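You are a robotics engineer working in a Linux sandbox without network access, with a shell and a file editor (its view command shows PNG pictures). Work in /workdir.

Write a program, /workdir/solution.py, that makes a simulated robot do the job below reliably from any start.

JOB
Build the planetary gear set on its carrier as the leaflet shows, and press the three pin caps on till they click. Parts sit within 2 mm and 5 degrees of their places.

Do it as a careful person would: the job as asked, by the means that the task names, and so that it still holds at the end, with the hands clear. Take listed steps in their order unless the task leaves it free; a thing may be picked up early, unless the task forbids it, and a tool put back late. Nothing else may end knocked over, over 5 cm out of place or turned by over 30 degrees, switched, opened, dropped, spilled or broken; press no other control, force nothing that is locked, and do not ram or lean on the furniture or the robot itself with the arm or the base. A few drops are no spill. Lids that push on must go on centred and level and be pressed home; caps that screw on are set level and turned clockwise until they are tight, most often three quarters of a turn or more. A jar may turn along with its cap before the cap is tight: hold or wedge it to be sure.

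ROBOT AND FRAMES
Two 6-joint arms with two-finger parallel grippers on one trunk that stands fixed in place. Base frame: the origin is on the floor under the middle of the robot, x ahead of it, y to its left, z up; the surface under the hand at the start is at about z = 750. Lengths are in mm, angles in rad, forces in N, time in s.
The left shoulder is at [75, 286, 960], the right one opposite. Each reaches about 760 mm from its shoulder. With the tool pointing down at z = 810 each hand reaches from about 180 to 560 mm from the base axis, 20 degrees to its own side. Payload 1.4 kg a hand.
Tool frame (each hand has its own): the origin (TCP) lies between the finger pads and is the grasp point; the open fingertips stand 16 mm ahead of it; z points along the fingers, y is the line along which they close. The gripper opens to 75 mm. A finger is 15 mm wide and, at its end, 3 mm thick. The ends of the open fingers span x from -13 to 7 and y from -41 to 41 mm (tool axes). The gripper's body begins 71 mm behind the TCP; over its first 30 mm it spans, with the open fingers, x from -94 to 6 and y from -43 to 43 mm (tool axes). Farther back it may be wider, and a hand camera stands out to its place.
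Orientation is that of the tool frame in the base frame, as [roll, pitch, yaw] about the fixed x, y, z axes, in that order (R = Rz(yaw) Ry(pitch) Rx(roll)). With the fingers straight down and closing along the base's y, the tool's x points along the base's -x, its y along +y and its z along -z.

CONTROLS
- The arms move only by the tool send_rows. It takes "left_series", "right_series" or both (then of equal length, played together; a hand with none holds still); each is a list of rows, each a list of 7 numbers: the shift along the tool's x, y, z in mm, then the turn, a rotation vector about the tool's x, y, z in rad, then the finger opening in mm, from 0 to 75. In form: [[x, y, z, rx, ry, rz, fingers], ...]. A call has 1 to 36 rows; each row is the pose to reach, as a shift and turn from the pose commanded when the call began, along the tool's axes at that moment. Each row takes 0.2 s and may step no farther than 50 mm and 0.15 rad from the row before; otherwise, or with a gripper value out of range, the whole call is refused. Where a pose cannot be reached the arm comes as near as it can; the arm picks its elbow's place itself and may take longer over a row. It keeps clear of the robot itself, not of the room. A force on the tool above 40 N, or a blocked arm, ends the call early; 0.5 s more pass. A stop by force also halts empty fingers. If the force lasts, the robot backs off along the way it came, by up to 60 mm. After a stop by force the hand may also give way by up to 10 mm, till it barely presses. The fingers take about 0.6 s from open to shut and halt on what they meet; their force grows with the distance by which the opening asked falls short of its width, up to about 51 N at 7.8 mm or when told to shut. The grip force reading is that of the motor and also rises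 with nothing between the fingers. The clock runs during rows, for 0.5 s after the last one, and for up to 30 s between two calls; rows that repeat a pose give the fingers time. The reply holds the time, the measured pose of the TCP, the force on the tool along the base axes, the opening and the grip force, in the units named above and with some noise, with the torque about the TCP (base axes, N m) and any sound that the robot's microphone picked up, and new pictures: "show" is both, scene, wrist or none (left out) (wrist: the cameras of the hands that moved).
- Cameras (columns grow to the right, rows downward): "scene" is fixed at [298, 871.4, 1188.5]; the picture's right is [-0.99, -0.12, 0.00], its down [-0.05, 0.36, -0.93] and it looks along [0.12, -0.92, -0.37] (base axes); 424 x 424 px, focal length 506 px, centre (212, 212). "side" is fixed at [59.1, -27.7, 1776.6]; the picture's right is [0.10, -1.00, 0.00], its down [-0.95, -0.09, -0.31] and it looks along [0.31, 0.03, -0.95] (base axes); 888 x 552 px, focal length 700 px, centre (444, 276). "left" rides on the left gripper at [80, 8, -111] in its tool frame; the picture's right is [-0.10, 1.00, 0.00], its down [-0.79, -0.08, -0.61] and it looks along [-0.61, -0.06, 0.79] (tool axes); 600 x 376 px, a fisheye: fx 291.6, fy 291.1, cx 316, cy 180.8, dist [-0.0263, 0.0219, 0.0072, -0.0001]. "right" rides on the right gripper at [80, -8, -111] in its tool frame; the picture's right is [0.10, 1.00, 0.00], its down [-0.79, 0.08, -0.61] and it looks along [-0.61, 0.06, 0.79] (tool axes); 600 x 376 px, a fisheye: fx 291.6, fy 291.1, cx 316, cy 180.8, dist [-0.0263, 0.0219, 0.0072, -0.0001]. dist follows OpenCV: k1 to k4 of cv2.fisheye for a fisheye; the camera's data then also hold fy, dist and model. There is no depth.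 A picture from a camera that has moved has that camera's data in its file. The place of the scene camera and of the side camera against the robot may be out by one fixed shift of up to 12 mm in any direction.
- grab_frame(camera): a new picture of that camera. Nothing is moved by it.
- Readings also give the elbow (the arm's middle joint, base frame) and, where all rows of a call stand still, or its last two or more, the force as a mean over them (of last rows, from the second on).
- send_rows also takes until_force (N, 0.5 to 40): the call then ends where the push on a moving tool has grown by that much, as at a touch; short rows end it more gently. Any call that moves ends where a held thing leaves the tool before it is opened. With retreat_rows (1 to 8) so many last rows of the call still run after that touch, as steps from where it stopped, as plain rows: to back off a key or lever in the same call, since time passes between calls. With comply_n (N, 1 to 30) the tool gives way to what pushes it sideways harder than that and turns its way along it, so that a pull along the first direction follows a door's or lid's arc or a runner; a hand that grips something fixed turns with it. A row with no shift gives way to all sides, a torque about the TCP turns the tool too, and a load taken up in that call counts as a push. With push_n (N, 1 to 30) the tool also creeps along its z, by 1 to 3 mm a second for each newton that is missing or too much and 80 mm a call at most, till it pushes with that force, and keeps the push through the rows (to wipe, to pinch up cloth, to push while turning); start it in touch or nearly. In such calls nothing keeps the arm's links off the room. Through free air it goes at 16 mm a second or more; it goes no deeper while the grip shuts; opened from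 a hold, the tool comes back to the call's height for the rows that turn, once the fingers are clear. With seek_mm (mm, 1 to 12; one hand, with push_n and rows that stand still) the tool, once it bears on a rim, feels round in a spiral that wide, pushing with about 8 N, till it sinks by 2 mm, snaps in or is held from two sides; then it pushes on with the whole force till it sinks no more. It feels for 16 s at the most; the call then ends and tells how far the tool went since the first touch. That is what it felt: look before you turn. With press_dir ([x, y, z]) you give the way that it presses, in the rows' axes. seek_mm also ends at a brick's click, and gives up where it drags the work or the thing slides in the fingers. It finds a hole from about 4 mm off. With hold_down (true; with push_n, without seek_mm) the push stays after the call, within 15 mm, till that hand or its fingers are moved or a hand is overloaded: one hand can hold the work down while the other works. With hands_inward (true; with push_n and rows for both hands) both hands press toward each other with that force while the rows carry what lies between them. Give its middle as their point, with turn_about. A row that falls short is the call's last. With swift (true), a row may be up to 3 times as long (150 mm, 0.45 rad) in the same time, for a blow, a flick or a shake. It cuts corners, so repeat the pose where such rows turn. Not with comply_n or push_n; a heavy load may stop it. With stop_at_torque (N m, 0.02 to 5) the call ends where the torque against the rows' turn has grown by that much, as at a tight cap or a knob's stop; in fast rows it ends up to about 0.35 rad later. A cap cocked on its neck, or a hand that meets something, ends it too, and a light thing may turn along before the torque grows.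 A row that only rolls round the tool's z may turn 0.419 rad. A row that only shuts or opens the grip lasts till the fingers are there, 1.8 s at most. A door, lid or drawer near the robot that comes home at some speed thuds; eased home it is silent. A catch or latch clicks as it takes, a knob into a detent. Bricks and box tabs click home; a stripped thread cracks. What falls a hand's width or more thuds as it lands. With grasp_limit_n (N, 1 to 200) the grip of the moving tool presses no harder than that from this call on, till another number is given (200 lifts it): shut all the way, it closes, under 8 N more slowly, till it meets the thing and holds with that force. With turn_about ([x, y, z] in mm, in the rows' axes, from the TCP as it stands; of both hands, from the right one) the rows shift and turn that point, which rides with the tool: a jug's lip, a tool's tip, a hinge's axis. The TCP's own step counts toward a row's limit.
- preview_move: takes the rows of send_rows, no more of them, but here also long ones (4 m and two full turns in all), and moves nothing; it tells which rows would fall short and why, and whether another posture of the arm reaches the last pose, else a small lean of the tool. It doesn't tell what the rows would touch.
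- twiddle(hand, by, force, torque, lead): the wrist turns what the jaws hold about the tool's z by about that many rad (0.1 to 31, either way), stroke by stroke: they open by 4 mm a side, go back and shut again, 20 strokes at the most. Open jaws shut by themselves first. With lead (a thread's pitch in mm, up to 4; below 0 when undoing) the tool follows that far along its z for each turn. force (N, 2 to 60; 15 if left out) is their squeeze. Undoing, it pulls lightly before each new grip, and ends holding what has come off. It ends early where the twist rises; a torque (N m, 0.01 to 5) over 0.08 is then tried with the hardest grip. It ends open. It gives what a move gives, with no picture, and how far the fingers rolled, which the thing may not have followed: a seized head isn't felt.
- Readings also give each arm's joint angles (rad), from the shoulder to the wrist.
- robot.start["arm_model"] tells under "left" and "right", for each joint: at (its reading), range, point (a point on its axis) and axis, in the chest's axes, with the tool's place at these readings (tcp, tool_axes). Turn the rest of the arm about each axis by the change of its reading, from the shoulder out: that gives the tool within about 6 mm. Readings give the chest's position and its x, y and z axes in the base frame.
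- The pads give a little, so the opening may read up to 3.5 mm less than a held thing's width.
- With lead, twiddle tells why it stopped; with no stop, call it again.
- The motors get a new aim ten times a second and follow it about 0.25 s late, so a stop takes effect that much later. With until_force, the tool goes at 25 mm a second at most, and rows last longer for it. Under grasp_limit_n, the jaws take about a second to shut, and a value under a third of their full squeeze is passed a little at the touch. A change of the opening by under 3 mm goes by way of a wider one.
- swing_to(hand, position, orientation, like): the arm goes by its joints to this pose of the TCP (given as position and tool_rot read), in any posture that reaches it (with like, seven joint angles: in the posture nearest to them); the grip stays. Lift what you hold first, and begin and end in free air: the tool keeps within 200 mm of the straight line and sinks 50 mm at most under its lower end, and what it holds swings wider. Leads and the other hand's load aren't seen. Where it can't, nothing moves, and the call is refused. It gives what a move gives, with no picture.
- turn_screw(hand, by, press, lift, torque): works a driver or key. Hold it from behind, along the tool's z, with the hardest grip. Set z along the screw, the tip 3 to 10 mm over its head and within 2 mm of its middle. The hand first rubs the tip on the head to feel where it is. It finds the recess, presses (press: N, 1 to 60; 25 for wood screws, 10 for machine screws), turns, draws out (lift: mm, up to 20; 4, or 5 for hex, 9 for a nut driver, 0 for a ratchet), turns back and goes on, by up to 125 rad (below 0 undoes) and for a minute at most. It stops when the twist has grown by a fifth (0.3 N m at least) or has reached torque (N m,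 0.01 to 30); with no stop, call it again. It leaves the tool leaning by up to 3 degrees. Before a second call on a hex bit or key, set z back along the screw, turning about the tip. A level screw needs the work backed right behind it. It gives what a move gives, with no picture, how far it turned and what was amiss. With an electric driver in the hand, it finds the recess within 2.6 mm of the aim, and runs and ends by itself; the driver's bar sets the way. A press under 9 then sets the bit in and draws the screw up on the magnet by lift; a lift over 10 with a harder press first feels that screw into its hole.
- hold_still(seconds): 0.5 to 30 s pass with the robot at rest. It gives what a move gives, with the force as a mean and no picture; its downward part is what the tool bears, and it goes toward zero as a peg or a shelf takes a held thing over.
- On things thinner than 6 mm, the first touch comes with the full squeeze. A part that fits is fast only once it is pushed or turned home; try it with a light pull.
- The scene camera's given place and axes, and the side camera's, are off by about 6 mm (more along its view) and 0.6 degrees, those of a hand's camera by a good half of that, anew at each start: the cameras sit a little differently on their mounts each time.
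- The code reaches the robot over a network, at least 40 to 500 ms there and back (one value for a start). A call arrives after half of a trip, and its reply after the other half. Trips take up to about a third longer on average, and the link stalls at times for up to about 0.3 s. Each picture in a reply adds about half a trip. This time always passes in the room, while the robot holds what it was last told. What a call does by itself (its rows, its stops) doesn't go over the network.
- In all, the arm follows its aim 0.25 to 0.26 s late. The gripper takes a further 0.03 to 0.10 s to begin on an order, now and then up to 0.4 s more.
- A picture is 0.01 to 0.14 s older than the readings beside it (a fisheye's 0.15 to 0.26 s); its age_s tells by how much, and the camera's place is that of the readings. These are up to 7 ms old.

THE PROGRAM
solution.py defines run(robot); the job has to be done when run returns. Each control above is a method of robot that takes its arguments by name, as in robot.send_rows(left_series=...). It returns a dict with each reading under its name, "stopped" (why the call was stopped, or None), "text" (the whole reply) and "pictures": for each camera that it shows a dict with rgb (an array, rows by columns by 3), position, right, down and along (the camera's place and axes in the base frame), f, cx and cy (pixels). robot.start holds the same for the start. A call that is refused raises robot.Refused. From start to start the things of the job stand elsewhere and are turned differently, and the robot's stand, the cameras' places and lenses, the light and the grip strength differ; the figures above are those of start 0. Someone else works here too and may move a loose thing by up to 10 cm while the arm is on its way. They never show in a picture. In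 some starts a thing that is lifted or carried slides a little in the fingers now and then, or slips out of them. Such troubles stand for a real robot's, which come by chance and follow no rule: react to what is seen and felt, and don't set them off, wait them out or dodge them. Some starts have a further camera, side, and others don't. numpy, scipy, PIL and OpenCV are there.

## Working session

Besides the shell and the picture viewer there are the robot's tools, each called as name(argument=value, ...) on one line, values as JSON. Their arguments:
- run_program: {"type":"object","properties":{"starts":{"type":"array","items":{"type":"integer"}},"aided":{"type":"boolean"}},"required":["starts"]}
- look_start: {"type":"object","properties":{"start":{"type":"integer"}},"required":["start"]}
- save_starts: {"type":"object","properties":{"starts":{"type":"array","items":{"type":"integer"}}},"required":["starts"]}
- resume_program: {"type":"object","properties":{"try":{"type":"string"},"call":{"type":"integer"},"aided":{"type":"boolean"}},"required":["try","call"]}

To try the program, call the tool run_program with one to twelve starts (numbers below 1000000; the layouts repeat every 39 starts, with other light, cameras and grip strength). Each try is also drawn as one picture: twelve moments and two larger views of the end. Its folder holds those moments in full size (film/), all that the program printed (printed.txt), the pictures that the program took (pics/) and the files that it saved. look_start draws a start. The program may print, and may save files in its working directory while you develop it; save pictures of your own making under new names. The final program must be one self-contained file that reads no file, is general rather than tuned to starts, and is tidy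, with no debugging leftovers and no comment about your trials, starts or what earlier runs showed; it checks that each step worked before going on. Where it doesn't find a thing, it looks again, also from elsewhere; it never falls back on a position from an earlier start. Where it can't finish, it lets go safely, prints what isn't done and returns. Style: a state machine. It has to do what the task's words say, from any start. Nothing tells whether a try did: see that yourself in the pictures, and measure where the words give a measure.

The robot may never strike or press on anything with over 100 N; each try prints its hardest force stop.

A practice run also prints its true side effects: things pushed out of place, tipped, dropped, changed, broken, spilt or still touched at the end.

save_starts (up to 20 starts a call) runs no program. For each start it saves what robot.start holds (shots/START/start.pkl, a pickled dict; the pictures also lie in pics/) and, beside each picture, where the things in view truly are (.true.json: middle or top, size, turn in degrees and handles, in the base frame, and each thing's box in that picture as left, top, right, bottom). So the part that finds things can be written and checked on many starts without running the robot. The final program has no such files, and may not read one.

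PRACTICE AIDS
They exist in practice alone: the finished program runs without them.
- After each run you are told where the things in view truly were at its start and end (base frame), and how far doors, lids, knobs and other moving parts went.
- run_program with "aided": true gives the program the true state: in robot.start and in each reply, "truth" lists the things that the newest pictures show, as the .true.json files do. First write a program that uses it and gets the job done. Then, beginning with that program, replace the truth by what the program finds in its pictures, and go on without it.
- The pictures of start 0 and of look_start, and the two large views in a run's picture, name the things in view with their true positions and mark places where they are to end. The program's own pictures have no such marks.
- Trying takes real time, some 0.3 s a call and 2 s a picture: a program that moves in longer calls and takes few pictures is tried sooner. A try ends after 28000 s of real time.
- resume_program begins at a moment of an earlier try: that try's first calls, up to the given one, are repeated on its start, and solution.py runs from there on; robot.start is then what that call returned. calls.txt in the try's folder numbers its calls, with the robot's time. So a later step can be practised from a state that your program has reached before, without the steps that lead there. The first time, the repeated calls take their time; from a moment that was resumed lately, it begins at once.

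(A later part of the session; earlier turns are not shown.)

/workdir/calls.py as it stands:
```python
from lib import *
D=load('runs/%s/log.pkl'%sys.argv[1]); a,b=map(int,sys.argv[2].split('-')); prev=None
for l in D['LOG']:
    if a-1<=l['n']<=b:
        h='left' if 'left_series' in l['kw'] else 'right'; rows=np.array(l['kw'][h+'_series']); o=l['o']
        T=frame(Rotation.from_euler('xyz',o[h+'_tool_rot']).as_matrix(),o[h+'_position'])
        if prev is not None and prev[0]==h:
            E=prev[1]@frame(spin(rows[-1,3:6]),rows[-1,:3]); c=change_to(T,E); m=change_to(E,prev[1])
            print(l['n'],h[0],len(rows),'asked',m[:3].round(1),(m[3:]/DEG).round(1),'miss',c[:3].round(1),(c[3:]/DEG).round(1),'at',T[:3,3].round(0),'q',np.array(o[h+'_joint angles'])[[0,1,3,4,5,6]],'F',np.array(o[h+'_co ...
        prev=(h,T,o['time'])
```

```bash
cd /workdir; cat src/60_plan.py; cat runs/031_start344/notes.txt | cut -c1-200 | head -150
```

```text
# ---------------------------------------------------------------- choosing a grip

LEANS = np.array([0, 10, -10, 20, -20, 30, -30, 40, 50, 52]) * DEG
RIGHTING = np.array([(50, -30), (-30, 50), (50, -20), (40, -30), (-30, 40), (-20, 50)]) * DEG     # leans before and after
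AROUND = np.arange(0, 360, 10) * DEG
CARRY_HEIGHT = 852.0                       # nothing on the table reaches so high
HOVER = 56.0                               # height over its seat at which a part arrives
HANDOVER = np.array([320.0, 20.0])         # a place that both arms reach well
STOP_COST = 3.0
FINGER_ROOM = 5.0                          # gap on either side of a part between open fingers
RUN_UP = 8.0                               # gap between the ring and a finger that is about to push it


@dataclass(frozen=True)
class Grip:
    """A way of standing the hand over an upright part."""
    kind: Kind
    lean: float
    heading: float
    side: int = 0           # on which side of the tool the axis of a part gripped aside lies
    cost: float = 0.0

    def pose(self, part_pose):
        """The tool's pose; the part's axis crosses the pads where they reach lowest."""
        hold, axes = self.kind.hold, tool_axes(self.heading, self.lean)
        overlap = min(3.0, 0.75 * (self.kind.height - hold.tips))
        slope, way = abs(np.tan(self.lean)) + 1e-6, 1 if self.lean >= 0 else -1
        ahead = way * (np.clip(overlap * (1 / slope - slope) / 2, 0, 7) + hold.short)
        corner = carry(upright(part_pose[:3, 3], self.heading), [-ahead, -self.side * hold.aside, hold.tips])
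        return frame(axes, corner - axes @ (FINGERTIP * [way, 1, 1]))

    @property
    def carry_height(self):
        """The tool's height at which both it and the part clear everything."""
        return max(SAFE_HEIGHT, CARRY_HEIGHT + self.kind.hold.sag + self.pose(np.eye(4))[2, 3])


def crowding(world, points, obstacles):
    """A cost for hand points that come close to parts, to the stand or to anything else on the table."""
    gaps = [solid.clearance(carry(inverse(part.pose), points)) for part in obstacles for solid in part.shape.solids]
    gaps.append(max(-2.0, world.mat.clearance(points)))
    return float(np.sum(np.maximum(0, 1 - np.array(gaps) / 7) ** 2) * 4 + 50 * (min(gaps[:-1], default=1) < 0.5))


def grips_at(arm, kind, part_pose, lean, side, headings, obstacles):
    """The grips at a place that the arm can reach, the roomiest first."""
    points = hand_points(kind.hold.width + 2 * FINGER_ROOM)
    near = [part for part in obstacles if length(part.place - part_pose[:2, 3]) < part.kind.radius + 170]
    out = part_pose[:3, 3] - arm.chain.base
    grips = []
    for heading in headings:
        askew = abs(wrapped(heading - np.arctan2(out[1], out[0])))
        if askew < 105 * DEG:
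            grip = Grip(kind, lean, heading, side)
            pose = grip.pose(part_pose)
            cost = crowding(arm.world, carry(pose, points), near) + 0.3 * askew ** 2
            cost += 12 * (not past_stand(part_pose[:3, 3] - [8, 0, 0], carry(raised(pose, 25), arm.given_mount[:3, 3])))
            cost += 6 * sum(length(place - part_pose[:2, 3]) < 12 and abs(wrapped(heading - failed)) < 25 * DEG
                            for place, failed in arm.world.failures)
            grips.append(replace(grip, cost=cost))
    for grip in sorted(grips, key=lambda grip: grip.cost):
        pose = grip.pose(part_pose)
        above = [raised(pose, 38)]
        if part_pose[2, 3] > TABLE + 25:
            above = [raised(pose, HOVER), raised(replace(grip, lean=lean - 7 * DEG).pose(part_pose), 25)]
        if grip.cost < 40 and arm.reaches(pose, 0.1) and arm.overhead(pose, grip.carry_height) is not None:
            postures = [arm.angles_for(high) for high in above]
            if min(map(arm.chain.slack, postures)) > 0.03:
                yield replace(grip, cost=grip.cost + (max(0.0, EASY_ELBOW - postures[0][2]) / 0.2) ** 2)


@dataclass
class Route:
    """How one arm takes a part from where it is to a goal: its seat, or a stop on the table."""
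    arm: Arm
    pick: Grip
    put: Grip
    goal: np.ndarray
    cost: float

    @property
    def final(self):
        return self.goal[2, 3] > TABLE + 1


def plan_route(arms, part, goal):
    """The best route of one of the arms for a part to the goal pose, or None."""
    kind, final, best = part.kind, goal[2, 3] > TABLE + 1, None
    turned, slant = final and kind is SPIDER, part.slant
    uphill = np.arctan2(slant[0], -slant[1]) + np.array([0, 180, 10, 190, -10, 170]) * DEG
    approaches = uphill if part.aslant else AROUND
    for lean, arm, side in product(LEANS, arms, (-1, 1) if kind.hold.aside else (0,)):
        awkward = (lean / ((15 if final else 25) * DEG)) ** 2 + (lean < 0)
        if best and best.cost < awkward:
            continue
        obstacles = arm.world.obstacles(part)
        for pick in islice(grips_at(arm, kind, part.pose, lean, side, approaches, obstacles), 12 if turned else 1):
            headings = pick.heading + yaw_of(goal) - yaw_of(part.pose) + np.arange(3) * 2 * np.pi / 3 if turned else AROUND
            for put in islice(grips_at(arm, kind, goal, lean, side, headings, obstacles), 1):
                cost = awkward + pick.cost + put.cost
                if not best or cost < best.cost:
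                    best = Route(arm, pick, put, goal, cost)
    return best


def free_spots(world, kind, near):
    """Poses on the table where a part can be set down with room around it, the handiest first."""
    places = np.stack(np.meshgrid(np.arange(260.0, 500, 12), np.arange(-300.0, 400, 12)), -1).reshape(-1, 2)
    gaps = [length(places - part.place) - part.kind.radius - 20 * (part.kind is CARRIER) for part in world.standing()]
    room = np.min(gaps + [world.mat.at(world.mat.room, places)], 0) - kind.radius
    score = np.where(room > 14, np.minimum(room, 40) - length(places - near) / 8, -np.inf)
    while np.isfinite(score.max()):
        place = places[score.argmax()]
        yield upright([*place, TABLE])
        score[length(places - place) < 70] = -np.inf


def plan_righting(arms, part):
    """A route on which the hand stands a fallen bearing up by leaning over the other way, or None."""
    world, along = arms[0].world, yaw_of(part.pose) + np.array([0, np.pi])
    obstacles, routes = world.obstacles(part), []
    for (before, after), arm in product(RIGHTING, arms):
        for pick in islice(grips_at(arm, FALLEN, part.pose, before, 0, along, obstacles), 1):
            for spot in islice(free_spots(world, BEARING, HANDOVER), 10):
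                for put in islice(grips_at(arm, BEARING, spot, after, 0, AROUND[::2], obstacles), 1):
                    cost = pick.cost + put.cost + 20 * (np.pi / 2 - abs(after - before)) + length(spot[:2, 3] - HANDOVER) / 100
                    routes.append(Route(arm, pick, put, spot, cost))
    return min(routes, key=lambda route: route.cost, default=None)


def plan(arms, part, seat):
    """The route straight to the seat or, where that is awkward, to a stop on the way."""
    world = arms[0].world
    world.mat.refresh(world.standing())
    if part.kind is FALLEN:
        return plan_righting(arms, part)
    direct = None if part.kind is WASHER and part.perched else plan_route(arms, part, seat)
    if direct and (part.handed or direct.cost < STOP_COST + 1):
        return direct
    for spot in islice(free_spots(world, part.kind, HANDOVER), 6):
        first = plan_route(arms, part, spot)
        second = first and plan_route(arms, replace(part, pose=spot, normals=[]), seat)
        if second:
            return direct if direct and direct.cost < first.cost + STOP_COST + second.cost else first
    return direct


def plan_push(arms, carrier, offset):
    """How to undo most of the seated ring's offset: the arm, the pose that stands its shut fingers beside it, the shift."""
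    for askew, lean, arm in product(np.array([0, 20, -20, 40, -40]) * DEG, LEANS, arms):
        bearing = np.arctan2(offset[1], offset[0]) + askew
        beside = shifted(carrier.pose, offset + polar(RUN_UP + 11, bearing, 4))
        grips = [grip for side in (-1, 1) for grip in grips_at(arm, RING, beside, lean, side, [bearing + side * np.pi / 2], [])]
        if grips:
            return arm, min(grips, key=lambda grip: grip.cost).pose(beside), polar(-length(offset) * np.cos(askew), bearing)
    raise Setback("neither arm can push the ring")
0 STATE calibrate
3 mount left [-1.65 -0.68  0.35] 0.8289473684210527
3 calib left 0 [(array([536.7 , 123.65, 774.74]), 0.7425149700598802)]
5 mount left [-1.74 -0.7   0.66] 0.8552631578947368
5 calib left 1 [(array([543.87, 120.52, 780.52]), 0.7517564402810304)]
7 mount left [-1.73 -0.7   0.59] 0.8552631578947368
7 calib left 2 [(array([543.51, 119.13, 780.62]), 0.6988505747126437)]
9 mount left [-1.71 -0.71  0.59] 0.8157894736842105
9 calib left 3 [(array([545.17, 119.88, 779.69]), 0.7482993197278912)]
11 mount left [-1.68 -0.69  0.41] 0.881578947368421
11 calib left 4 [(array([547.54, 118.98, 780.78]), 0.7813953488372093)]
13 mount left [-1.67 -0.68  0.35] 0.9078947368421053
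13 calib left 5 [(array([545.6 , 120.35, 779.82]), 0.7111650485436893)]
16 mount right [ 0.69 -1.01 -1.47] 0.8026315789473685
16 calib right 0 [(array([546.75, 119.27, 782.07]), 0.7066974595842956)]
18 mount right [ 0.65 -0.97 -1.  ] 0.7763157894736842
18 calib right 1 [(array([545.57, 118.3 , 781.37]), 0.7405660377358491)]
20 mount right [ 0.62 -0.97 -1.25] 0.8026315789473685
20 calib right 2 []
22 mount right [ 0.61 -0.99 -1.31] 0.8289473684210527
22 calib right 3 []
24 mount right [ 0.61 -0.99 -1.23] 0.8026315789473685
24 calib right 4 [(array([545.15, 118.85, 779.65]), 0.7209302325581395)]
26 mount right [ 0.58 -0.98 -1.12] 0.8157894736842105
26 calib right 5 [(array([542.55, 120.23, 781.78]), 0.7943262411347518)]
28 mount right [ 0.61 -0.99 -1.32] 0.8157894736842105
28 calib right 6 [(array([545.37, 120.18, 778.18]), 0.7009569377990431)]
30 mount right [ 0.64 -1.   -1.42] 0.8289473684210527
30 calib right 7 [(array([544.08, 119.54, 780.78]), 0.6713286713286714)]
30 STATE survey
75 map bearing [626.15 -92.28 750.  ] 1.8 [0. 0. 0.]
75 map bearing [662.02 172.07 750.  ] 1.6 [0. 0. 0.]
75 map bearing [668.41 123.5  750.  ] 2.0 [0. 0. 0.]
75 map cap [ 431.01 -130.64  750.  ] 4.0 [0. 0. 0.]
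75 map cap [430.74 -66.87 750.  ] 3.3 [0. 0. 0.]
75 map cap [ 552.49 -288.85  750.  ] 3.5 [0. 0. 0.]
75 map cap [634.07 -88.51 750.  ] 0.4 [0. 0. 0.]
75 map cap [424.74 292.46 750.  ] 0.2 [0. 0. 0.]
75 map carrier [542.86 119.79 780.  ] 9.0 [0. 0. 0.]
75 map planet [358.11  69.28 750.  ] 4.0 [0. 0. 0.]
75 map planet [ 623.59 -202.28  750.  ] 1.8 [0. 0. 0.]
75 map planet [ 681.99 -343.76  750.  ] 0.1 [0. 0. 0.]
75 map planet [614.96 225.16 750.  ] 3.3 [0. 0. 0.]
75 map ring [627.2  352.07 750.  ] 1.8 [0. 0. 0.]
75 map spider [443.99 264.56 750.  ] 4.0 [0. 0. 0.]
75 map sun [423.7  176.16 750.  ] 4.0 [0. 0. 0.]
75 map washer [341.59 -15.53 750.48] 4.0 [ 1.39  0.53 -0.  ]
75 map washer [532.37 -51.16 750.2 ] 3.7 [ 0.4 -0.7  0. ]
75 map washer [ 491.23 -154.95  750.42] 4.0 [-0.44 -0.16  0.  ]
75 STATE choose
75 STATE inspect
79 inspected washer [341.72 -15.49 750.47] 4.0 [ 1.39  0.53 -0.  ] 2
79 STATE pick
79 * STEP 0 washer [341.72 -15.49 750.47] left lean 30 pick 290 put 10 cost 7.1 
81 pregrasp washer [-0.14 -2.04  0.37] 0.85 1.00
82 descend [-1.01  0.66 19.3 ] [0.27 0.15 0.11] lead [ 0.3 -0.2  0. ] lag 0.0 [0.1 0.3 1.5]
83 descend [ 0.79 -1.64 12.7 ] [-0.14 -0.32 -0.15] lead [-0.24  0.49  0.  ] lag 0.0 [ 1.3 -1.8 -0.6]
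84 descend [ 0.39 -0.04 10.4 ] [-0.04 -0.11 -0.  ] lead [-0.12  0.01  0.  ] lag 0.0 [-0.4  0.7  0. ]
85 descend [0.19 0.46 8.2 ] [0.02 0.03 0.11] lead [-0.19 -0.46 -4.8 ] lag 4.8 [-0.3  1.2  5.8]
86 descend [-0.51  0.46  8.3 ] [-0.17  0.16 -0.01] lead [-6.57  8.44 -9.56] lag 9.7 [0.  0.8 4.7]
87 gripped 22.3 [-1.84  0.38  2.11] held [ 6.92  0.   18.67]
88 gauge [ 0.38  0.21 -0.27] [ 0.14 -0.67 -0.14] 0.85 0.79
90 STATE place
90 low 0.62 [834, 834, 834, 834, 834, 834, 834, 833, 846, 852, 852, 851, 851, 851, 850, 850] high 874
92 held -0.1:0.57 [-0.03 -0.14] [ 0.21 -0.68  0.  ]
92 carrier [1.63 1.72 0.57] [ 0.1  -0.18  0.17] 0.79 0.78
93 descend [ 0.1  -0.99  4.86] [-0.18  0.26 -0.39] lead [-0.03  0.3   0.  ] lag 0.0 [1.4 0.1 0.1]
94 descend [-1.3   0.11 -0.94] [-0.02  0.24 -0.02] lead [ 0.39 -0.03  0.  ] lag 0.0 [-0.4  0.4 -0.4]
95 held -0.1:0.76 [-0.05 -0.12] [ 0.14 -0.85 -0.  ]
95 carrier [-0.32 -0.73 -0.  ] [-0.   -0.05 -0.06] 0.76 0.79
96 descend [ 0.58  0.7  35.06] [-0.07 -0.08  0.19] lead [-0.18 -0.21  0.  ] lag 0.0 [ 2.6 -0.8  1.2]
97 descend [ 0.18  0.4  29.16] [-0.22 -0.3   0.13] lead [-0.18 -0.4  -1.1 ] lag 1.1 [-1.4 -0.3 -0.5]
98 descend [ 1.18  0.3  25.26] [-0.2  -0.53  0.22] lead [-1.18 -0.3  -4.2 ] lag 4.2 [0.2 0.1 0.6]
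99 descend [-0.02  0.4  24.16] [ 0.02 -0.05  0.24] lead [-8.24  2.06 -9.96] lag 10.1 [ 2.  -0.8  2.1]
100 descend [-0.22  0.4  23.36] [0.04 0.07 0.16] lead [-12.11   3.26 -15.5 ] lag 15.8 [-0.9 -0.3  2.1]
100 *   blocked at 20.4 [-0.34  0.28]
101 rock [-0.42  0.2  18.66] [-0.58  0.07  0.22] lead [-11.12   3.22 -10.61] [-2.6  2.2 -1. ]
102 descend [-0.22  0.3  13.76] [-0.15  0.2   0.3 ] lead [-12.3    3.49 -11.4 ] lag 11.7 [ 1.1 -0.7 -0.1]
103 descend [-0.22  0.3   7.46] [-0.2   0.    0.13] lead [-12.28   3.46  -9.89] lag 10.1 [ 0.8 -0.2  0.5]
104 descend [-0.12  0.    1.96] [-0.13  0.14  0.07] lead [-12.61   3.85 -10.7 ] lag 11.0 [ 2.1 -0.1  1.5]
105 descend [0.08 0.5  1.46] [-0.    0.42  0.3 ] lead [-10.6    2.68 -12.8 ] lag 13.0 [-2.6  0.8  1.9]
106 descend [0.08 0.6  1.66] [-0.07 -0.08  0.36] lead [-12.14   3.02 -15.43] lag 15.7 [ 0.6 -0.8  2.9]
106 *   lowered to -1.3 [ 0.04  0.58 -1.35] [ 0.6 -0.8  2.9]
109 STATE check
111 carrier [-0.42 -0.46  0.28] [-0.01  0.01  0.75] 0.78 0.78
111 seated? washer base 0.78 -0.5:0.72 0.68
111 STATE choose
111 STATE inspect
115 inspected washer [532.26 -51.16 750.28] 4.0 [ 0.27 -1.18  0.  ] 2
115 STATE pick
115 * STEP 1 washer [532.26 -51.16 750.28] left lean 30 pick 320 put 340 cost 7.0 
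117 pregrasp washer [ 2.03 -0.4   0.31] 0.81 1.00
118 descend [ 0.75  0.03 22.07] [ 0.16 -0.17  0.37] lead [-0.23 -0.01  0.  ] lag 0.0 [-3.6  2.   0.7]
119 descend [-0.25  0.93 13.97] [ 0.31 -0.13  0.14] lead [ 0.07 -0.28  0.  ] lag 0.0 [-2.2  1.4  0.1]
120 descend [ 0.55 -2.57 10.47] [-0.32 -0.26 -0.29] lead [-0.17  0.77  0.  ] lag 0.0 [ 5.  -3.2 -0.8]
121 descend [ 0.95 -0.57  8.37] [-0.37 -0.16 -0.17] lead [-0.95  0.57 -4.9 ] lag 4.9 [-3.3  1.6  1.9]
122 descend [ 0.75 -0.47  8.17] [-0.48 -0.15 -0.17] lead [ -7.8    6.07 -11.57] lag 11.7 [-0.4 -0.5  2. ]
123 descend [ 0.85 -0.47  8.37] [-0.35  0.04 -0.11] lead [-10.5    8.16 -16.23] lag 16.5 [ 2.6 -2.5  2.2]
124 gripped 0.0 [ 0.24 -0.74  1.8 ] held [ 8.33  0.   17.93]
126 SETBACK the fingers did not close on the washer
126 STATE recover
126 STATE choose
126 STATE inspect
133 inspected washer [532.7  -50.64 750.27] 1.6 [ 0.27 -1.18  0.  ] 0
133 * not confirmed washer [532.7  -50.64] 1.6 0
133 STATE choose
133 STATE search
133 * SEARCH washer [532.7  -50.64 750.  ]
133 STATE choose
133 STATE inspect
137 inspected washer [ 491.36 -154.46  750.61] 4.0 [-0.71  0.01  0.  ] 2
137 STATE pick
137 * STEP 1 washer [ 491.36 -154.46  750.61] right lean 0 pick 350 put 50 cost 0.1 via [356.   0.]
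139 pregrasp washer [ 0.88 -0.57  0.16] 0.71 1.00
140 descend [ 0.07  0.89 20.78] [ 0.2  -0.03  0.19] lead [-0.02 -0.27  0.  ] lag 0.0 [-2.  -0.3  0.8]
141 descend [-1.13  0.09 11.68] [0.16 0.15 0.14] lead [ 0.34 -0.03  0.  ] lag 0.0 [-1.5 -1.2 -0.3]
142 descend [0.97 0.59 9.28] [ 0.03 -0.01 -0.09] lead [-0.97 -0.59 -4.6 ] lag 4.6 [2.7 0.8 1.9]
143 descend [1.17 0.09 8.58] [-0.04 -0.11 -0.21] lead [-2.87 -1.49 -7.89] lag 7.9 [1.7 0.2 3. ]
144 gripped 22.5 [ 0.63 -0.62  2.77] held [ 1.12  0.   18.6 ]
145 gauge [-0.39 -0.11 -0.04] [-0.12 -0.46 -0.03] 0.68 0.74
147 STATE set_aside
147 low 0.30 [830, 830, 831, 831, 831, 831, 832, 832, 832, 832, 833, 833] high 872
149 held 0.1:0.86 [-0.1  -0.15] [ 0.44 -0.27  0.  ]
150 descend [ 2.06  0.43 22.67] [-0.02 -0.36 -0.32] lead [-0.62 -0.13  0.  ] lag 0.0 [0.3 0.  1.5]
151 descend [ 1.76  0.63 15.17] [ 0.04 -0.19  0.03] lead [-0.53 -0.19  0.  ] lag 0.0 [0.3 0.4 0.8]
152 descend [-0.24 -0.37  9.07] [-0.23 -0.06  0.03] lead [0.07 0.11 0.  ] lag 0.0 [1.8 1.2 0.4]
153 descend [-0.54 -0.07  5.87] [-0.16  0.03  0.14] lead [ 0.54  0.07 -3.8 ] lag 3.8 [-1.8 -1.7  2. ]
154 descend [-0.24 -0.57  5.77] [-0.16  0.03  0.03] lead [-1.21 -0.51 -6.2 ] lag 6.2 [-0.4 -0.9  3.1]
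156 STATE choose
156 STATE inspect
162 inspected washer [356.73  -1.69 749.84] 4.0 [-1.04  0.25  0.  ] 2
162 STATE pick
162 * STEP 1 washer [356.73  -1.69 749.84] left lean 10 pick 310 put 340 cost 3.4 
164 pregrasp washer [0. 0. 0.] 0.00 1.00
164 SETBACK the washer is no longer there
164 STATE recover
164 STATE choose
164 STATE inspect
169 inspected washer [496.95 -11.14 750.26] 4.0 [ 0.17 -1.29  0.  ] 2
169 STATE pick
169 * STEP 1 washer [496.95 -11.14 750.26] left lean 20 pick 0 put 340 cost 4.9 
171 pregrasp washer [1.96 1.35 0.08] 0.82 1.00
172 descend [ 0.56  1.41 20.86] [ 0.06 -0.13  0.17] lead [-0.17 -0.42  0.  ] lag 0.0 [-0.6  1.5 -0.1]
173 descend [ 0.66  0.21 12.66] [ 0.01 -0.13  0.1 ] lead [-0.2  -0.06  0.  ] lag 0.0 [ 0.9 -1.  -0.3]
174 descend [-0.34  1.01  8.96] [ 0.11 -0.01  0.14] lead [ 0.1 -0.3  0. ] lag 0.0 [ 0.6 -0.2  1.3]
175 descend [-0.34  0.41  8.46] [ 0.06  0.5  -0.38] lead [ 0.34 -0.41 -6.5 ] lag 6.5 [-0.4  0.3  2.1]
176 descend [-0.94  0.11  7.86] [-0.03  0.27 -0.48] lead [ -6.     4.95 -11.43] lag 11.5 [0.1 0.1 4.6]
177 gripped 22.3 [-0.74  0.05  1.87] held [ 4.98  0.   18.71]
178 gauge [-0.05  0.19  0.01] [-0.1   0.06  0.04] 0.73 0.76
180 STATE place
```

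```bash
cd /workdir; cat runs/031_start344/notes.txt | cut -c1-200 | sed -n 150,300p | grep -v "descend\| map "; cat src/50_arm.py
```

```text
180 STATE place
180 low 0.18 [832, 832, 839, 851, 851, 851, 851, 851, 850] high 872
182 held -0.5:0.58 [-0.15 -0.26] [ 0.37 -0.56 -0.02]
182 carrier [0.47 0.63 0.48] [-0.22 -0.02  0.72] 0.79 0.61
185 held -0.4:0.68 [-0.28 -0.43] [ 0.13 -0.67 -0.  ]
185 carrier [ 0.09  0.26 -0.19] [-0.    0.09  0.17] 0.82 0.47
191 *   blocked at 21.4 [-0.73 -0.38]
192 rock [ 0.25 -0.94 15.37] [-0.64  0.5  -0.1 ] lead [-8.69  4.4  -2.33] [ 6.  -1.5 -1. ]
196 *   lowered to -0.6 [-0.33 -0.46 -0.65] [-3.   0.9  0.4]
199 STATE check
201 carrier [-0.13 -0.63 -0.15] [ 0.   -0.09 -0.07] 0.77 0.87
201 seated? washer base 0.77 -0.8:0.57 0.78
201 STATE choose
201 STATE inspect
207 inspected washer [356.67  -1.61 749.8 ] 1.7 [-1.04  0.25  0.  ] 0
207 * not confirmed washer [356.67  -1.61] 1.7 0
207 STATE choose
207 STATE search
207 * SEARCH washer [356.67  -1.61 750.  ]
207 STATE choose
207 STATE inspect
211 inspected washer [389.71 -89.55 751.01] 4.0 [-0.15  0.99  0.  ] 2
211 STATE pick
211 * STEP 2 washer [389.71 -89.55 751.01] left lean 30 pick 310 put 300 cost 7.1 
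213 pregrasp washer [ 2.32 -0.79  0.29] 0.85 1.00
219 gripped 22.1 [-1.68  0.06  2.27] held [ 6.23  0.   18.76]
220 gauge [ 1.2  -0.13 -0.69] [-0.07 -0.33  0.02] 0.79 0.78
222 STATE place
222 low 0.64 [835, 834, 834, 834, 834, 834, 834, 833, 833, 843, 852, 852, 851, 851] high 873
224 held -0.2:0.80 [0.04 0.05] [-0.   -0.49  0.01]
224 carrier [0.38 0.33 0.02] [-0.4   0.14  0.69] 0.75 0.67
227 held -0.2:0.89 [0.05 0.04] [ 0.04 -0.47  0.01]
227 carrier [-0.21 -0.4   0.29] [-0.04 -0.    0.1 ] 0.73 0.70
232 *   blocked at 26.4 [0.22 0.29]
233 rock [-2.91  0.14 28.39] [-0.43  0.66  0.06] lead [ -6.66   5.24 -13.47] [-3.8  1.2  1.4]
233 *   blocked at 25.4 [-3.04 -0.02]
234 rock [-3.11  0.74 27.49] [0.21 0.58 0.21] lead [ -6.17   4.67 -13.47] [-5.5  0.9  1.4]
234 SETBACK the washer has slipped out
234 STATE recover
235 STATE choose
235 STATE search
235 * SEARCH washer [538.81  90.42 750.  ]
243 STATE choose
243 STATE search
243 * SEARCH washer [389.71 -89.55 750.  ]
251 STATE choose
251 * SURVEY for washer
251 STATE survey
294 STATE choose
294 * SURVEY for washer
294 STATE survey
342 STATE choose
342 * SURVEY for washer
342 STATE survey
388 STATE choose
388 * SURVEY for washer
388 STATE give_up
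388 STATE finish


# ---------------------------------------------------------------- an arm

SHOULDER_ROOM = 70.0        # the robot keeps a hand this far from the axis of its own shoulder
OPEN_HAND = hand_points(FULL_OPEN)
STIFFNESS = np.array([80, 80, 80, 10, 10, 10]) * 1000.0      # of the joints, N mm per rad
ELBOW_SWAY = 0.014          # the most that the elbow of a stretched arm may turn per mm of sway


def under_stand(reading):
    """By how much a tool pose would have to rise for the hand to keep clear of the robot's stand."""
    points = carry(reading, OPEN_HAND)
    return np.max(STAND_TOP - points[points[:, 0] < STAND_FRONT, 2], initial=0.0)


class Setback(Exception):
    """A step did not work out; it may be tried again."""


class Arm:
    """One arm, moved by true poses: its readings corrected by the world's calibration.

    Its aim is the pose commanded, reckoned as the reading that this would lead to in free air.
    """

    def __init__(self, robot, hand, world):
        self.robot, self.hand, self.world = robot, hand, world
        self.chain = Chain(robot.start, hand)
        self.drift, self.sway_angle, self.clicked = np.zeros(6), 0.0, False
        self._note(robot.start)
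        self.aim, self.order, self.barred = self.reading, FULL_OPEN, []
        lens = robot.start["pictures"][hand]
        axes = Rotation.from_matrix(np.transpose([lens["right"], lens["down"], lens["along"]])).as_matrix()
        self.given_mount = world.mounts[hand] = inverse(self.reading) @ frame(axes, lens["position"])

    def _note(self, reply):
        axes = Rotation.from_euler("xyz", reply[self.hand + "_tool_rot"]).as_matrix()
        self.reading = frame(axes, reply[self.hand + "_position"])
        self.angles = np.array(reply[self.hand + "_joint angles"])[Chain.JOINTS]
        self.opening = reply[self.hand + "_width"]
        self.force = np.array(reply[self.hand + "_contact_force"])
        self.clicked |= any(word in str(reply.get("heard", "")) for word in ("snap", "click"))

    def effects(self, angles):
        """How the errors of joints, base and tool change the tool's pose."""
        pose, by_joints = self.chain.forward(angles)
        by_base = np.vstack([lever(pose[:3, 3] - self.chain.base)[0], np.eye(6)[3:]])
        return np.hstack([by_joints, by_base, np.kron(np.eye(2), pose[:3, :3])])

    def error(self, angles):
        return self.effects(angles) @ self.world.errors[self.hand] + self.drift

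    @property
    def pose(self):
        return nudged(self.reading, self.error(self.angles))

    def angles_for(self, goal):
        """The joint readings at which the tool is truly at goal, or None."""
        angles = self.chain.solve(goal)
        for _ in range(2):
            if angles is not None:
                angles = self.chain.solve(nudged(goal, -self.error(angles)), angles)
        return angles

    def slack(self, goal):
        return self.chain.slack(self.angles_for(goal))

    def reaches(self, goal, slack):
        """Whether the tool gets there with the hand clear of the robot's stand and of the arm's own shoulder."""
        if self.slack(goal) < slack or any(stride(goal, barred, 10) < 2 for barred in self.barred):
            return False
        reading = self.reading_for(goal)
        return not under_stand(reading) and length((carry(reading, OPEN_HAND) - self.chain.base)[:, :2]).min() > SHOULDER_ROOM

    def overhead(self, pose, height):
        """The joint readings for a pose raised to a height, and drawn in if that is too far; or None."""
        inwards = unit((self.chain.base - pose[:3, 3]) * [1, 1, 0])
        for back in (0, 15, 30, 50, 70):
            angles = self.angles_for(shifted(pose, back * inwards + max(0.0, height - pose[2, 3]) * UP))
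            if self.chain.slack(angles) > 0.02:
                return angles
        return None

    def reading_for(self, goal):
        angles = self.angles_for(goal)
        if angles is None:
            raise Setback("a pose is out of reach")
        return self.chain.forward(angles)[0]

    def send(self, aims, **options):
        """Play these commanded poses and return the last reply."""
        aims = [pose for last, aim in zip([self.aim, *aims], aims) for pose in straight(last, aim, 45)]
        for first in range(0, len(aims), 36):
            batch = aims[first:first + 36]
            rows = [[*map(float, change_to(inverse(self.aim) @ aim, np.eye(4))), self.order] for aim in batch]
            reply = self.robot.send_rows(**{self.hand + "_series": rows}, **options)
            self._note(reply)
            self.aim = batch[-1]
            if reply["stopped"] or ("out of reach" in reply["text"] and stride(self.aim, self.reading, 20) > 1):
                self.aim = self.reading
                raise Setback(reply["stopped"] or "the arm did not get there")
        return reply

    def line_to(self, aim, pace):
        return straight(self.aim, aim, pace)

    def shift(self, offset, pace):
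        self.send(self.line_to(shifted(self.aim, offset), pace))

    def relax(self, weight=0.0, point=FINGERTIP):
        """Take the load off whatever the tool bears on, all but the weight of a part that it is about to let go."""
        level = self.reading
        self.send(self.line_to(self.pushing(level, -weight * UP, point), 12))
        self.aim = level

    def pushing(self, reading, force, point):
        """The aim at which a point of the tool, held up at this reading, pushes with a force."""
        pose, slopes = self.chain.forward(self.angles)
        torques = slopes.T @ np.r_[force, np.cross(pose[:3, :3] @ point, force)]
        return self.chain.forward(self.angles + torques / STIFFNESS)[0] @ inverse(pose) @ reading

    def softness(self, point):
        """How far the aim has to sink for each newton of a push straight down."""
        return self.reading[2, 3] - self.pushing(self.reading, -UP, point)[2, 3]

    def swayed(self, aim, row, sway):
        """A row's aim, swaying through the middle in ever new directions to free the joints from their friction."""
        self.sway_angle += 17 * DEG
        way = polar(1, self.sway_angle)
        elbow = abs(np.linalg.solve(self.chain.forward(self.angles)[1], np.r_[way, 0, 0, 0])[2])
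        return shifted(aim, way * sway * np.sin(row * np.pi / 3) / max(1.0, elbow / ELBOW_SWAY))

    def wiggle(self, aim, sway=2.0):
        change = change_to(aim, self.aim)
        self.send([self.swayed(nudged(self.aim, change * row / 12), row, sway) for row in range(1, 13)])

    def descend(self, goal, free=0.0, push=3.0, sway=2.0, point=FINGERTIP):
        """Wiggle down to goal, or until a point of the tool bears on something with push newtons.

        Down to the height free over goal nothing is in the way, and the aim learns from what
        the readings miss it by. Returns the height over goal at which it ends.
        """
        wanted = self.reading_for(goal)
        height = self.reading[2, 3] - wanted[2, 3]
        lag = 0.0 if height > free else max(0.0, self.reading[2, 3] - self.aim[2, 3])
        while height > 0.8 and lag < (push - 0.3) * self.softness(point):
            step = np.clip(height - free if height > free + 2.5 else height, 2.5, 7.0)
            if lag > 3:
                step = min(step, push * self.softness(point) - lag + 1)
            aim = raised(wanted, self.aim[2, 3] - wanted[2, 3] - step)
            if lag > 3 and height < free + 2.5:
                aim = self.pushing(raised(wanted, height), -UP * (lag + step) / self.softness(point), point)
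            self.wiggle(aim, sway)
            steering, before, height = height > free + 0.5, height, self.reading[2, 3] - wanted[2, 3]
            lag = max(0.0, lag + step - (before - height))
            if steering:
                lag = 0.0 if before - height > 0.85 * step else np.clip(self.reading[2, 3] - self.aim[2, 3], 0, lag)
            if steering and lag < 2:
                self.aim = nudged(self.aim, change_to(raised(self.reading, -lag), self.aim) * [0.7, 0.7, 1, 0.7, 0.7, 0.7])
            note("descend", change_to(self.reading, wanted)[:3], change_to(self.reading, wanted)[3:] / DEG, "lead", change_to(self.aim, self.reading)[:3], "lag %.1f" % lag, self.force)
        return height

    def rock(self, goal, point, tilt, twist):
        """Bear down on a part that is held up over goal, tilting it round and round. Returns its height afterwards."""
        wanted = self.reading_for(goal)
        level = raised(wanted, self.reading[2, 3] - wanted[2, 3])
        pivot, start, aims = carry(level, point), self.sway_angle, []
        for row in range(1, 25):
            turn = polar(tilt * min(3, row, 24 - row) / 3, start + row * np.pi / 6, twist * np.sin(row * np.pi / 6))
            for share in (1, 0.6, 0.3, 0):
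                aim = self.pushing(frame(spin(share * turn), pivot) @ frame(at=-pivot) @ level, -3 * UP, point)
                if self.chain.slack(self.chain.solve(aim, self.angles)) > 0.02:
                    break
            aims.append(self.swayed(aim, row, 5))
        self.send(aims)
        note("rock", change_to(self.reading, wanted)[:3], change_to(self.reading, wanted)[3:] / DEG, "lead", change_to(self.aim, self.reading)[:3], self.force)
        return self.reading[2, 3] - wanted[2, 3]

    def swing(self, stops, pace, rise=None):
        """The rows' poses from one set of joint readings to another, over the stand.

        They do not dip on the way; or else rise tells by how much each true pose is to be raised or lowered.
        """
        postures, index = np.linspace(*stops, 81), np.arange(81)
        poses = [self.chain.forward(angles)[0] for angles in postures]
        needs = np.maximum(0, np.linspace(poses[0][2, 3], poses[-1][2, 3], 81) - [pose[2, 3] for pose in poses])
        if rise:
            needs = [rise(nudged(pose, self.error(angles))) for pose, angles in zip(poses, postures)]
        needs = [need + under_stand(raised(pose, need)) for pose, need in zip(poses, needs)]
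        poses = [raised(pose, np.max(needs - 2.0 * abs(index - k))) for k, pose in enumerate(poses)]
        rows = np.cumsum([0] + [stride(b, a, pace) for a, b in zip(poses, poses[1:])])
        return [poses[k] for k in np.searchsorted(rows, np.linspace(0, rows[-1], int(rows[-1]) + 2) - 1e-9)]

    def travel(self, goal, height, pace=35, rise=None):
        """Go to a pose, swinging by the joints at the given height, or as low as rise allows if the arm can."""
        if length(self.aim[:3, 3] - self.reading[:3, 3]) > 12:
            self.relax()
        stops = [self.angles if self.pose[2, 3] > height else self.overhead(self.pose, height)]
        self.drift = np.zeros(6)
        stops.append(self.overhead(goal, height))
        if any(angles is None for angles in stops):
            raise Setback("the way is out of reach")
        swing = self.swing(stops, pace)
        if rise:
            low = self.swing([self.angles, self.chain.solve(self.reading_for(goal))], pace, rise)
            note("low %.2f" % min(self.chain.slack(self.chain.solve(pose)) for pose in low), [round(pose[2, 3]) for pose in low], "high", round(max(pose[2, 3] for pose in swing)))
            if all(self.chain.slack(self.chain.solve(pose)) > -0.03 for pose in low):
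                swing = low
        self.barred.append(goal)
        self.send(self.line_to(swing[0], pace) + swing[1:] + straight(swing[-1], self.reading_for(goal), pace))
        self.barred.pop()

    def grip(self, opening):
        self.order = float(np.clip(opening, 0, FULL_OPEN))
        self.send([self.aim] * 2)

    def look(self):
        """A new picture, and the shot that its sightings go into."""
        return self.view_of(self.send([self.aim], show="wrist")["pictures"][self.hand])

    def view_of(self, picture):
        axes = Rotation.from_matrix(np.transpose([picture["right"], picture["down"], picture["along"]])).as_matrix()
        self.reading = frame(axes, picture["position"]) @ inverse(self.given_mount)
        shot = Shot(self.hand, self.reading, self.effects(self.angles))
        return View(picture, self.pose, self.world.mounts[self.hand], self.opening), shot
```

```bash
cd /workdir; cat show.py | head -50; python3 show.py runs/031_start344 n:226-243 1; python3 calls.py 031_start344 227-236 | cut -c1-220
```

```text
#!/usr/bin/env python3
# show.py run [tag-substring|n:a-b] [scale] [raw]
import sys;sys.path.insert(0,'/workdir')
from lib import *
def views(run):
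    d=run if '/' in run else (glob.glob(f'/workdir/runs/{run}')+glob.glob(f'/workdir/runs/{run}*'))[0]
    D=load(d+'/log.pkl');D['dir']=d;D['startno']=int(d.split('start')[-1].split('_')[0])
    if not os.path.exists(d+'/index.pkl'):
        pickle.dump({int(cv2.imread(f).sum(dtype=np.int64)):f for f in glob.glob(d+'/pics/*.png')},open(d+'/index.pkl','wb'))
    idx=pickle.load(open(d+'/index.pkl','rb'))
    D['VIEWS']=[Lazy(v,file=idx.get(v['lens'].get('sum'))) for v in D['VIEWS']];D['idx']=idx
    return D
class Lazy(dict):
    def __missing__(v,k):
        if k!='view': raise KeyError(k)
        lens=v['lens'] if 'rgb' in v['lens'] else dict(v['lens'],rgb=cv2.imread(v['file'])[...,::-1])
        return View(lens,v['tool'],v['mount'],v['opening'])
if __name__=='__main__':
    a=sys.argv;V=views(a[1])['VIEWS'];sel=a[2] if len(a)>2 else ''
    if sel.startswith('n:'):
        rs=[list(map(int,r.split('-'))) for r in sel[2:].split(',')];V=[v for v in V if any(r[0]<=v['n']<=r[-1] for r in rs)]
    else: V=[v for v in V if sel in v['tag']]
    sc=int(a[3]) if len(a)>3 else 2;crop=(180,20,450,260) if 'full' not in a else (0,0,600,270)
    ims=[]
    for v in V[:12]:
        im=draw(v['view'],[] if 'raw' in a else v['items'],sc,crop=crop);cv2.putText(im,'%d %s'%(v['n'],v['tag']),(3,14),0,.5,(0,255,255));ims.append(im)
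    print(len(V));mont(ims,'/workdir/v/a.png',cols=max(1,min(len(ims),1700//ims[0].shape[1])))
4
227 l 1 asked [0. 0. 0.] [0. 0. 0.] miss [ 0.1 -0.1  0. ] [0. 0. 0.] at [538.  84. 838.] q [ 0.35  0.84  1.23  0.65  1.23 -0.52] F [0.3 0.1 0.4] w 22.1 dt 1.0
228 l 12 asked [ 1.1 -1.4 -3.3] [ 0.  -0.3  0.1] miss [ 2.6 -0.5  2.1] [-0.1 -0.  -0.1] at [542.  83. 836.] q [ 0.36  0.86  1.21  0.65  1.23 -0.52] F [ 0.6 -0.6  0.6] w 21.4 dt 3.3
229 l 12 asked [-1.5  0.2 -7. ] [ 0.1 -0.1  0. ] miss [ 0.5  0.3 -3.1] [ 0.3 -0.6 -0.1] at [541.  83. 826.] q [ 0.36  0.86  1.25  0.59  1.24 -0.52] F [-0.2 -0.5 -0.7] w 12.6 dt 3.1
230 l 12 asked [-0.7 -0.2 -7. ] [-0.1  0.4  0.1] miss [0.2 0.4 6.1] [-0.1 -0.2  0. ] at [540.  83. 825.] q [ 0.36  0.85  1.26  0.59  1.23 -0.52] F [-5.7  2.4  0.7] w 7.6 dt 3.1
231 l 12 asked [-8.5  4.8 -6.9] [1.4 2.2 0.2] miss [ 8.4 -4.8  7. ] [-1.2 -2.1  0. ] at [540.  83. 826.] q [ 0.36  0.86  1.26  0.59  1.23 -0.52] F [-1.2 -0.5  1.6] w 7.6 dt 3.1
232 l 12 asked [-1.6  0.9 -2.5] [0.3 0.4 0. ] miss [ 1.5 -0.9  2.3] [-0.3 -0.4 -0.1] at [540.  83. 825.] q [ 0.36  0.86  1.25  0.6   1.23 -0.52] F [-0.4 -0.5  2.4] w 7.6 dt 3.2
233 l 24 asked [ 0.7 -0.4  0.8] [-0.1 -0.2 -0. ] miss [-4.   0.1 -1.8] [-0.4  1.  -0.1] at [537.  83. 824.] q [ 0.36  0.86  1.26  0.6   1.22 -0.51] F [-3.8  1.2  1.4] w 7.6 dt 5.6
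234 l 24 asked [ 0.3  0.  -0.9] [ 0.  -0.1  0. ] miss [-0.5  0.6 -0. ] [0.6 0.  0.1] at [537.  84. 823.] q [ 0.36  0.86  1.26  0.6   1.23 -0.51] F [-5.5  0.9  1.4] w 7.6 dt 5.5
235 l 2 asked [0. 0. 0.] [0. 0. 0.] miss [-2.   1.  -0.2] [0.1 0.5 0.1] at [535.  85. 823.] q [ 0.36  0.86  1.26  0.61  1.23 -0.51] F [-2.9  1.6  0.8] w 17.4 dt 1.4
236 l 2 asked [ 3.9 -3.4 13.4] [-1.2 -1.4  0.1] miss [ -5.9   4.  -13.2] [ 1.4  2.  -0. ] at [533.  85. 823.] q [ 0.36  0.86  1.26  0.63  1.23 -0.51] F [-2.1  0.8 -0.9] w 17.4 dt 1.1
```

View /workdir/v/a.png

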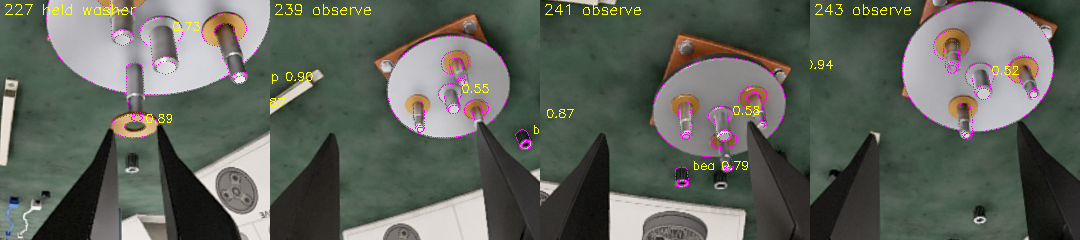

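```bash
cd /workdir; grep -n "STEP 5" runs/031_start347/notes.txt; awk '/STEP 5/{f=1} f' runs/031_start347/notes.txt | cut -c1-200 | grep -v " map " | head -70; grep -n "carrier" runs/031_start347/notes.txt | cut -c1-150 | head -60
```

```text
274:290 * STEP 5 bearing [628.99 -17.29 750.  ] right lean 40 pick 30 put 30 cost 7.2 
290 * STEP 5 bearing [628.99 -17.29 750.  ] right lean 40 pick 30 put 30 cost 7.2 
292 pregrasp bearing [ 1.97 -0.22  0.29] 0.76 1.00
293 descend [ 0.67  1.62 27.7 ] [ 0.01 -0.18 -0.28] lead [-0.2  -0.49  0.  ] lag 0.0 [-2.3 -1.6  0.3]
294 descend [ 0.97  0.92 21.5 ] [ 0.07 -0.27 -0.22] lead [-0.29 -0.28  0.  ] lag 0.0 [-0.1  0.3  0.7]
295 descend [-0.73 -0.78 12.6 ] [0.05 0.18 0.07] lead [0.22 0.23 0.  ] lag 0.0 [-0.8 -0.2  0.2]
296 descend [0.27 0.02 7.6 ] [0.14 0.04 0.07] lead [-0.27 -0.02 -2.  ] lag 2.0 [-1.6 -1.1  0.4]
297 descend [1.47 0.22 1.5 ] [ 0.2  -0.06  0.07] lead [-0.44 -0.07  0.  ] lag 0.0 [0.4 0.1 0.8]
298 descend [-0.23 -0.48 -4.  ] [ 0.17 -0.01  0.07] lead [0.07 0.14 0.  ] lag 0.0 [1.3 0.3 0.9]
299 gripped 14.6 [-0.3  -0.18 -4.01] held [ 8.22  0.   18.91]
300 gauge [-3.85  0.23  2.93] [-0.03  0.42  0.04] 0.43 0.54
303 gauge [-3.52 -0.21  2.62] [ 0.07  0.4  -0.07] 0.45 0.54
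303 STATE place
303 low 0.23 [829, 829, 838, 848, 848, 848, 848, 848] high 877
305 gauge [-3.95 -0.15  3.  ] [ 0.23  0.08 -0.22] 0.52 0.54
305 held 0.2:0.56 -2.7:0.32 -5.7:0.15 -9.4:0.04 [ 0.08 -0.12] [ 0.13 -0.35  0.  ]
305 carrier [-0.16  1.76 -0.17] [ 0.09 -0.13  0.32] 0.61 0.70
306 descend [-1.02  0.01  8.72] [-0.38  0.42  0.13] lead [ 0.3 -0.  -0.5] lag 0.5 [ 0.3 -0.2  1.3]
307 descend [-0.92 -0.99  0.92] [-0.09  0.13 -0.03] lead [0.27 0.3  0.  ] lag 0.0 [-0.3 -0.1  0. ]
308 descend [ 0.78  0.91 -1.48] [-0.14  0.03  0.02] lead [-0.24 -0.27  0.  ] lag 0.0 [-0.2  0.1  0. ]
309 gauge [-4.02 -0.22  3.05] [ 0.17  0.03 -0.14] 0.48 0.54
309 held 0.1:0.42 -2.8:0.34 -7.0:0.15 -7.1:0.13 [ 0.08 -0.16] [ 0.2  -0.22  0.  ]
309 carrier [ 0.51 -1.   -0.1 ] [-0.07 -0.03 -0.29] 0.64 0.69
310 descend [-0.56 -0.25 36.7 ] [ 0.16 -0.14  0.15] lead [0.17 0.07 0.  ] lag 0.0 [-0.7 -0.6 -0.5]
311 descend [ 1.94  0.25 33.8 ] [ 0.36 -0.63  0.08] lead [-1.94 -0.25 -4.1 ] lag 4.1 [-3.9 -2.9  0.5]
312 descend [ 2.14  1.45 32.5 ] [ 0.43 -0.58  0.09] lead [-10.18  -6.6   -9.62] lag 9.8 [1.8 1.2 1.5]
313 descend [ 2.34  1.25 32.  ] [ 0.4  -0.53 -0.02] lead [-14.59  -9.13 -15.81] lag 16.3 [0.3 1.  1.6]
313 *   blocked at 29.0 [2.14 1.37]
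314 rock [-2.36  1.15 26.3 ] [0.05 0.13 0.19] lead [-10.87  -9.63 -11.81] [-1.2  0.2 -1.4]
315 descend [-1.36  0.45 22.2 ] [0.07 0.27 0.09] lead [-12.59  -9.51 -14.2 ] lag 14.5 [2.4 2.7 1.6]
316 descend [-0.96  1.05 20.8 ] [0.1  0.22 0.14] lead [-13.03 -10.08 -16.78] lag 17.1 [1.1 2.1 1.7]
316 *   blocked at 17.8 [-1.07  1.18]
317 rock [-5.16  1.85  8.7 ] [0.72 1.53 0.54] lead [ -8.11 -10.41  -5.12] [ 0.6  1.4 -0.1]
318 descend [-5.46  1.65  4.1 ] [0.18 1.21 0.38] lead [-3.86 -7.8  -7.53] lag 7.5 [-2.5 -0.5 -0.2]
319 descend [-4.66  2.25  1.9 ] [0.14 1.12 0.36] lead [-4.37 -8.2  -9.46] lag 9.4 [-2.1  0.9  5. ]
320 descend [-4.86  2.15  1.5 ] [0.34 0.77 0.48] lead [ -4.43  -8.25 -11.51] lag 11.5 [-2.   1.   4.4]
321 descend [-4.76  2.35  1.5 ] [0.16 1.   0.44] lead [ -6.19  -9.54 -13.96] lag 14.0 [-3.5 -0.1  5.8]
322 descend [-4.76  2.25  1.4 ] [0.4  0.67 0.6 ] lead [ -8.21 -10.77 -16.26] lag 16.4 [-1.7 -0.9  3.9]
322 *   lowered to -1.6 [-4.73  2.33 -1.65] [-1.7 -0.9  3.9]
325 STATE check
327 carrier [ 0.55 -0.58  0.18] [0.21 0.03 0.15] 0.44 0.65
327 seated? bearing base 0.44 -0.6:0.17 0.87
327 * CHECK AGAIN
329 carrier [ 0.13 -0.26  0.23] [ 0.12 -0.02 -0.21] 0.40 0.69
329 seated? bearing base 0.40 -1.1:0.09 0.85
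329 * CHECK AGAIN
331 carrier [ 0.66 -1.02  0.43] [ 0.21  0.3  -0.03] 0.43 0.69
331 seated? bearing base 0.43 -0.3:0.14 0.84
331 * CHECK AGAIN
333 carrier [0.01 1.22 0.14] [-0.21 -0.1   0.44] 0.40 0.68
333 seated? bearing base 0.40 1.8:0.10 0.87
333 SETBACK the bearing has not stayed on its seat
333 STATE recover
333 STATE choose
333 STATE search
333 * SEARCH bearing [504.14   9.46 750.  ]
339 STATE choose
339 * SURVEY for bearing
339 STATE survey
384 STATE choose
384 * SURVEY for bearing
384 STATE survey
434 STATE choose
434 * SURVEY for bearing
434 STATE survey
480 STATE choose
480 * SURVEY for bearing
480 STATE give_up
480 STATE finish
35:69 map carrier [504.03   9.46 780.  ] 9.0 [0. 0. 0.]
104:130 carrier [2.68 0.89 0.82] [ 0.   -0.23  0.15] 0.72 0.75
108:133 carrier [-0.02 -0.37  0.02] [ 0.02 -0.02 -0.07] 0.72 0.74
123:149 carrier [-0.64 -0.18 -0.13] [-0.13  0.05  1.05] 0.73 0.72
141:168 carrier [0.47 1.86 0.23] [-0.06 -0.26  1.39] 0.76 0.71
145:171 carrier [-0.09  0.01  0.17] [ 0.05 -0.08  0.54] 0.74 0.63
159:186 carrier [ 0.15 -0.94  0.3 ] [0.   0.1  0.06] 0.72 0.88
177:203 carrier [-0.86  1.73  0.32] [0.15 0.07 1.58] 0.69 0.63
178:203 * carrier turned 1.6
182:206 carrier [ 0.78 -0.14  0.34] [0.1  0.05 0.46] 0.73 0.55
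197:222 carrier [ 0.47 -1.75  0.11] [ 0.05 -0.06 -0.58] 0.69 0.82
215:237 carrier [ 1.07 -0.12  0.43] [ 0.01 -0.16 -0.33] 0.76 0.53
220:241 carrier [-0.46  0.26  0.46] [-0.03 -0.07  0.16] 0.73 0.65
232:255 carrier [0.06 0.1  0.04] [ 0.1   0.04 -0.11] 0.77 0.54
252:271 carrier [-0.64  1.49  0.31] [0.11 0.08 0.13] 0.66 0.73
256:274 carrier [ 0.51 -0.45  0.08] [-0.03 -0.1  -0.14] 0.61 0.72
268:288 carrier [-0.2   0.1   0.04] [ 0.03  0.08 -0.11] 0.64 0.66
289:305 carrier [-0.16  1.76 -0.17] [ 0.09 -0.13  0.32] 0.61 0.70
295:309 carrier [ 0.51 -1.   -0.1 ] [-0.07 -0.03 -0.29] 0.64 0.69
313:327 carrier [ 0.55 -0.58  0.18] [0.21 0.03 0.15] 0.44 0.65
316:329 carrier [ 0.13 -0.26  0.23] [ 0.12 -0.02 -0.21] 0.40 0.69
319:331 carrier [ 0.66 -1.02  0.43] [ 0.21  0.3  -0.03] 0.43 0.69
322:333 carrier [0.01 1.22 0.14] [-0.21 -0.1   0.44] 0.40 0.68
337:384 map carrier [504.03   9.9  780.  ] 9.0 [0. 0. 0.]
352:434 map carrier [504.05   9.98 780.  ] 9.0 [0. 0. 0.]
366:480 map carrier [504.03  10.   780.  ] 9.0 [0. 0. 0.]
```

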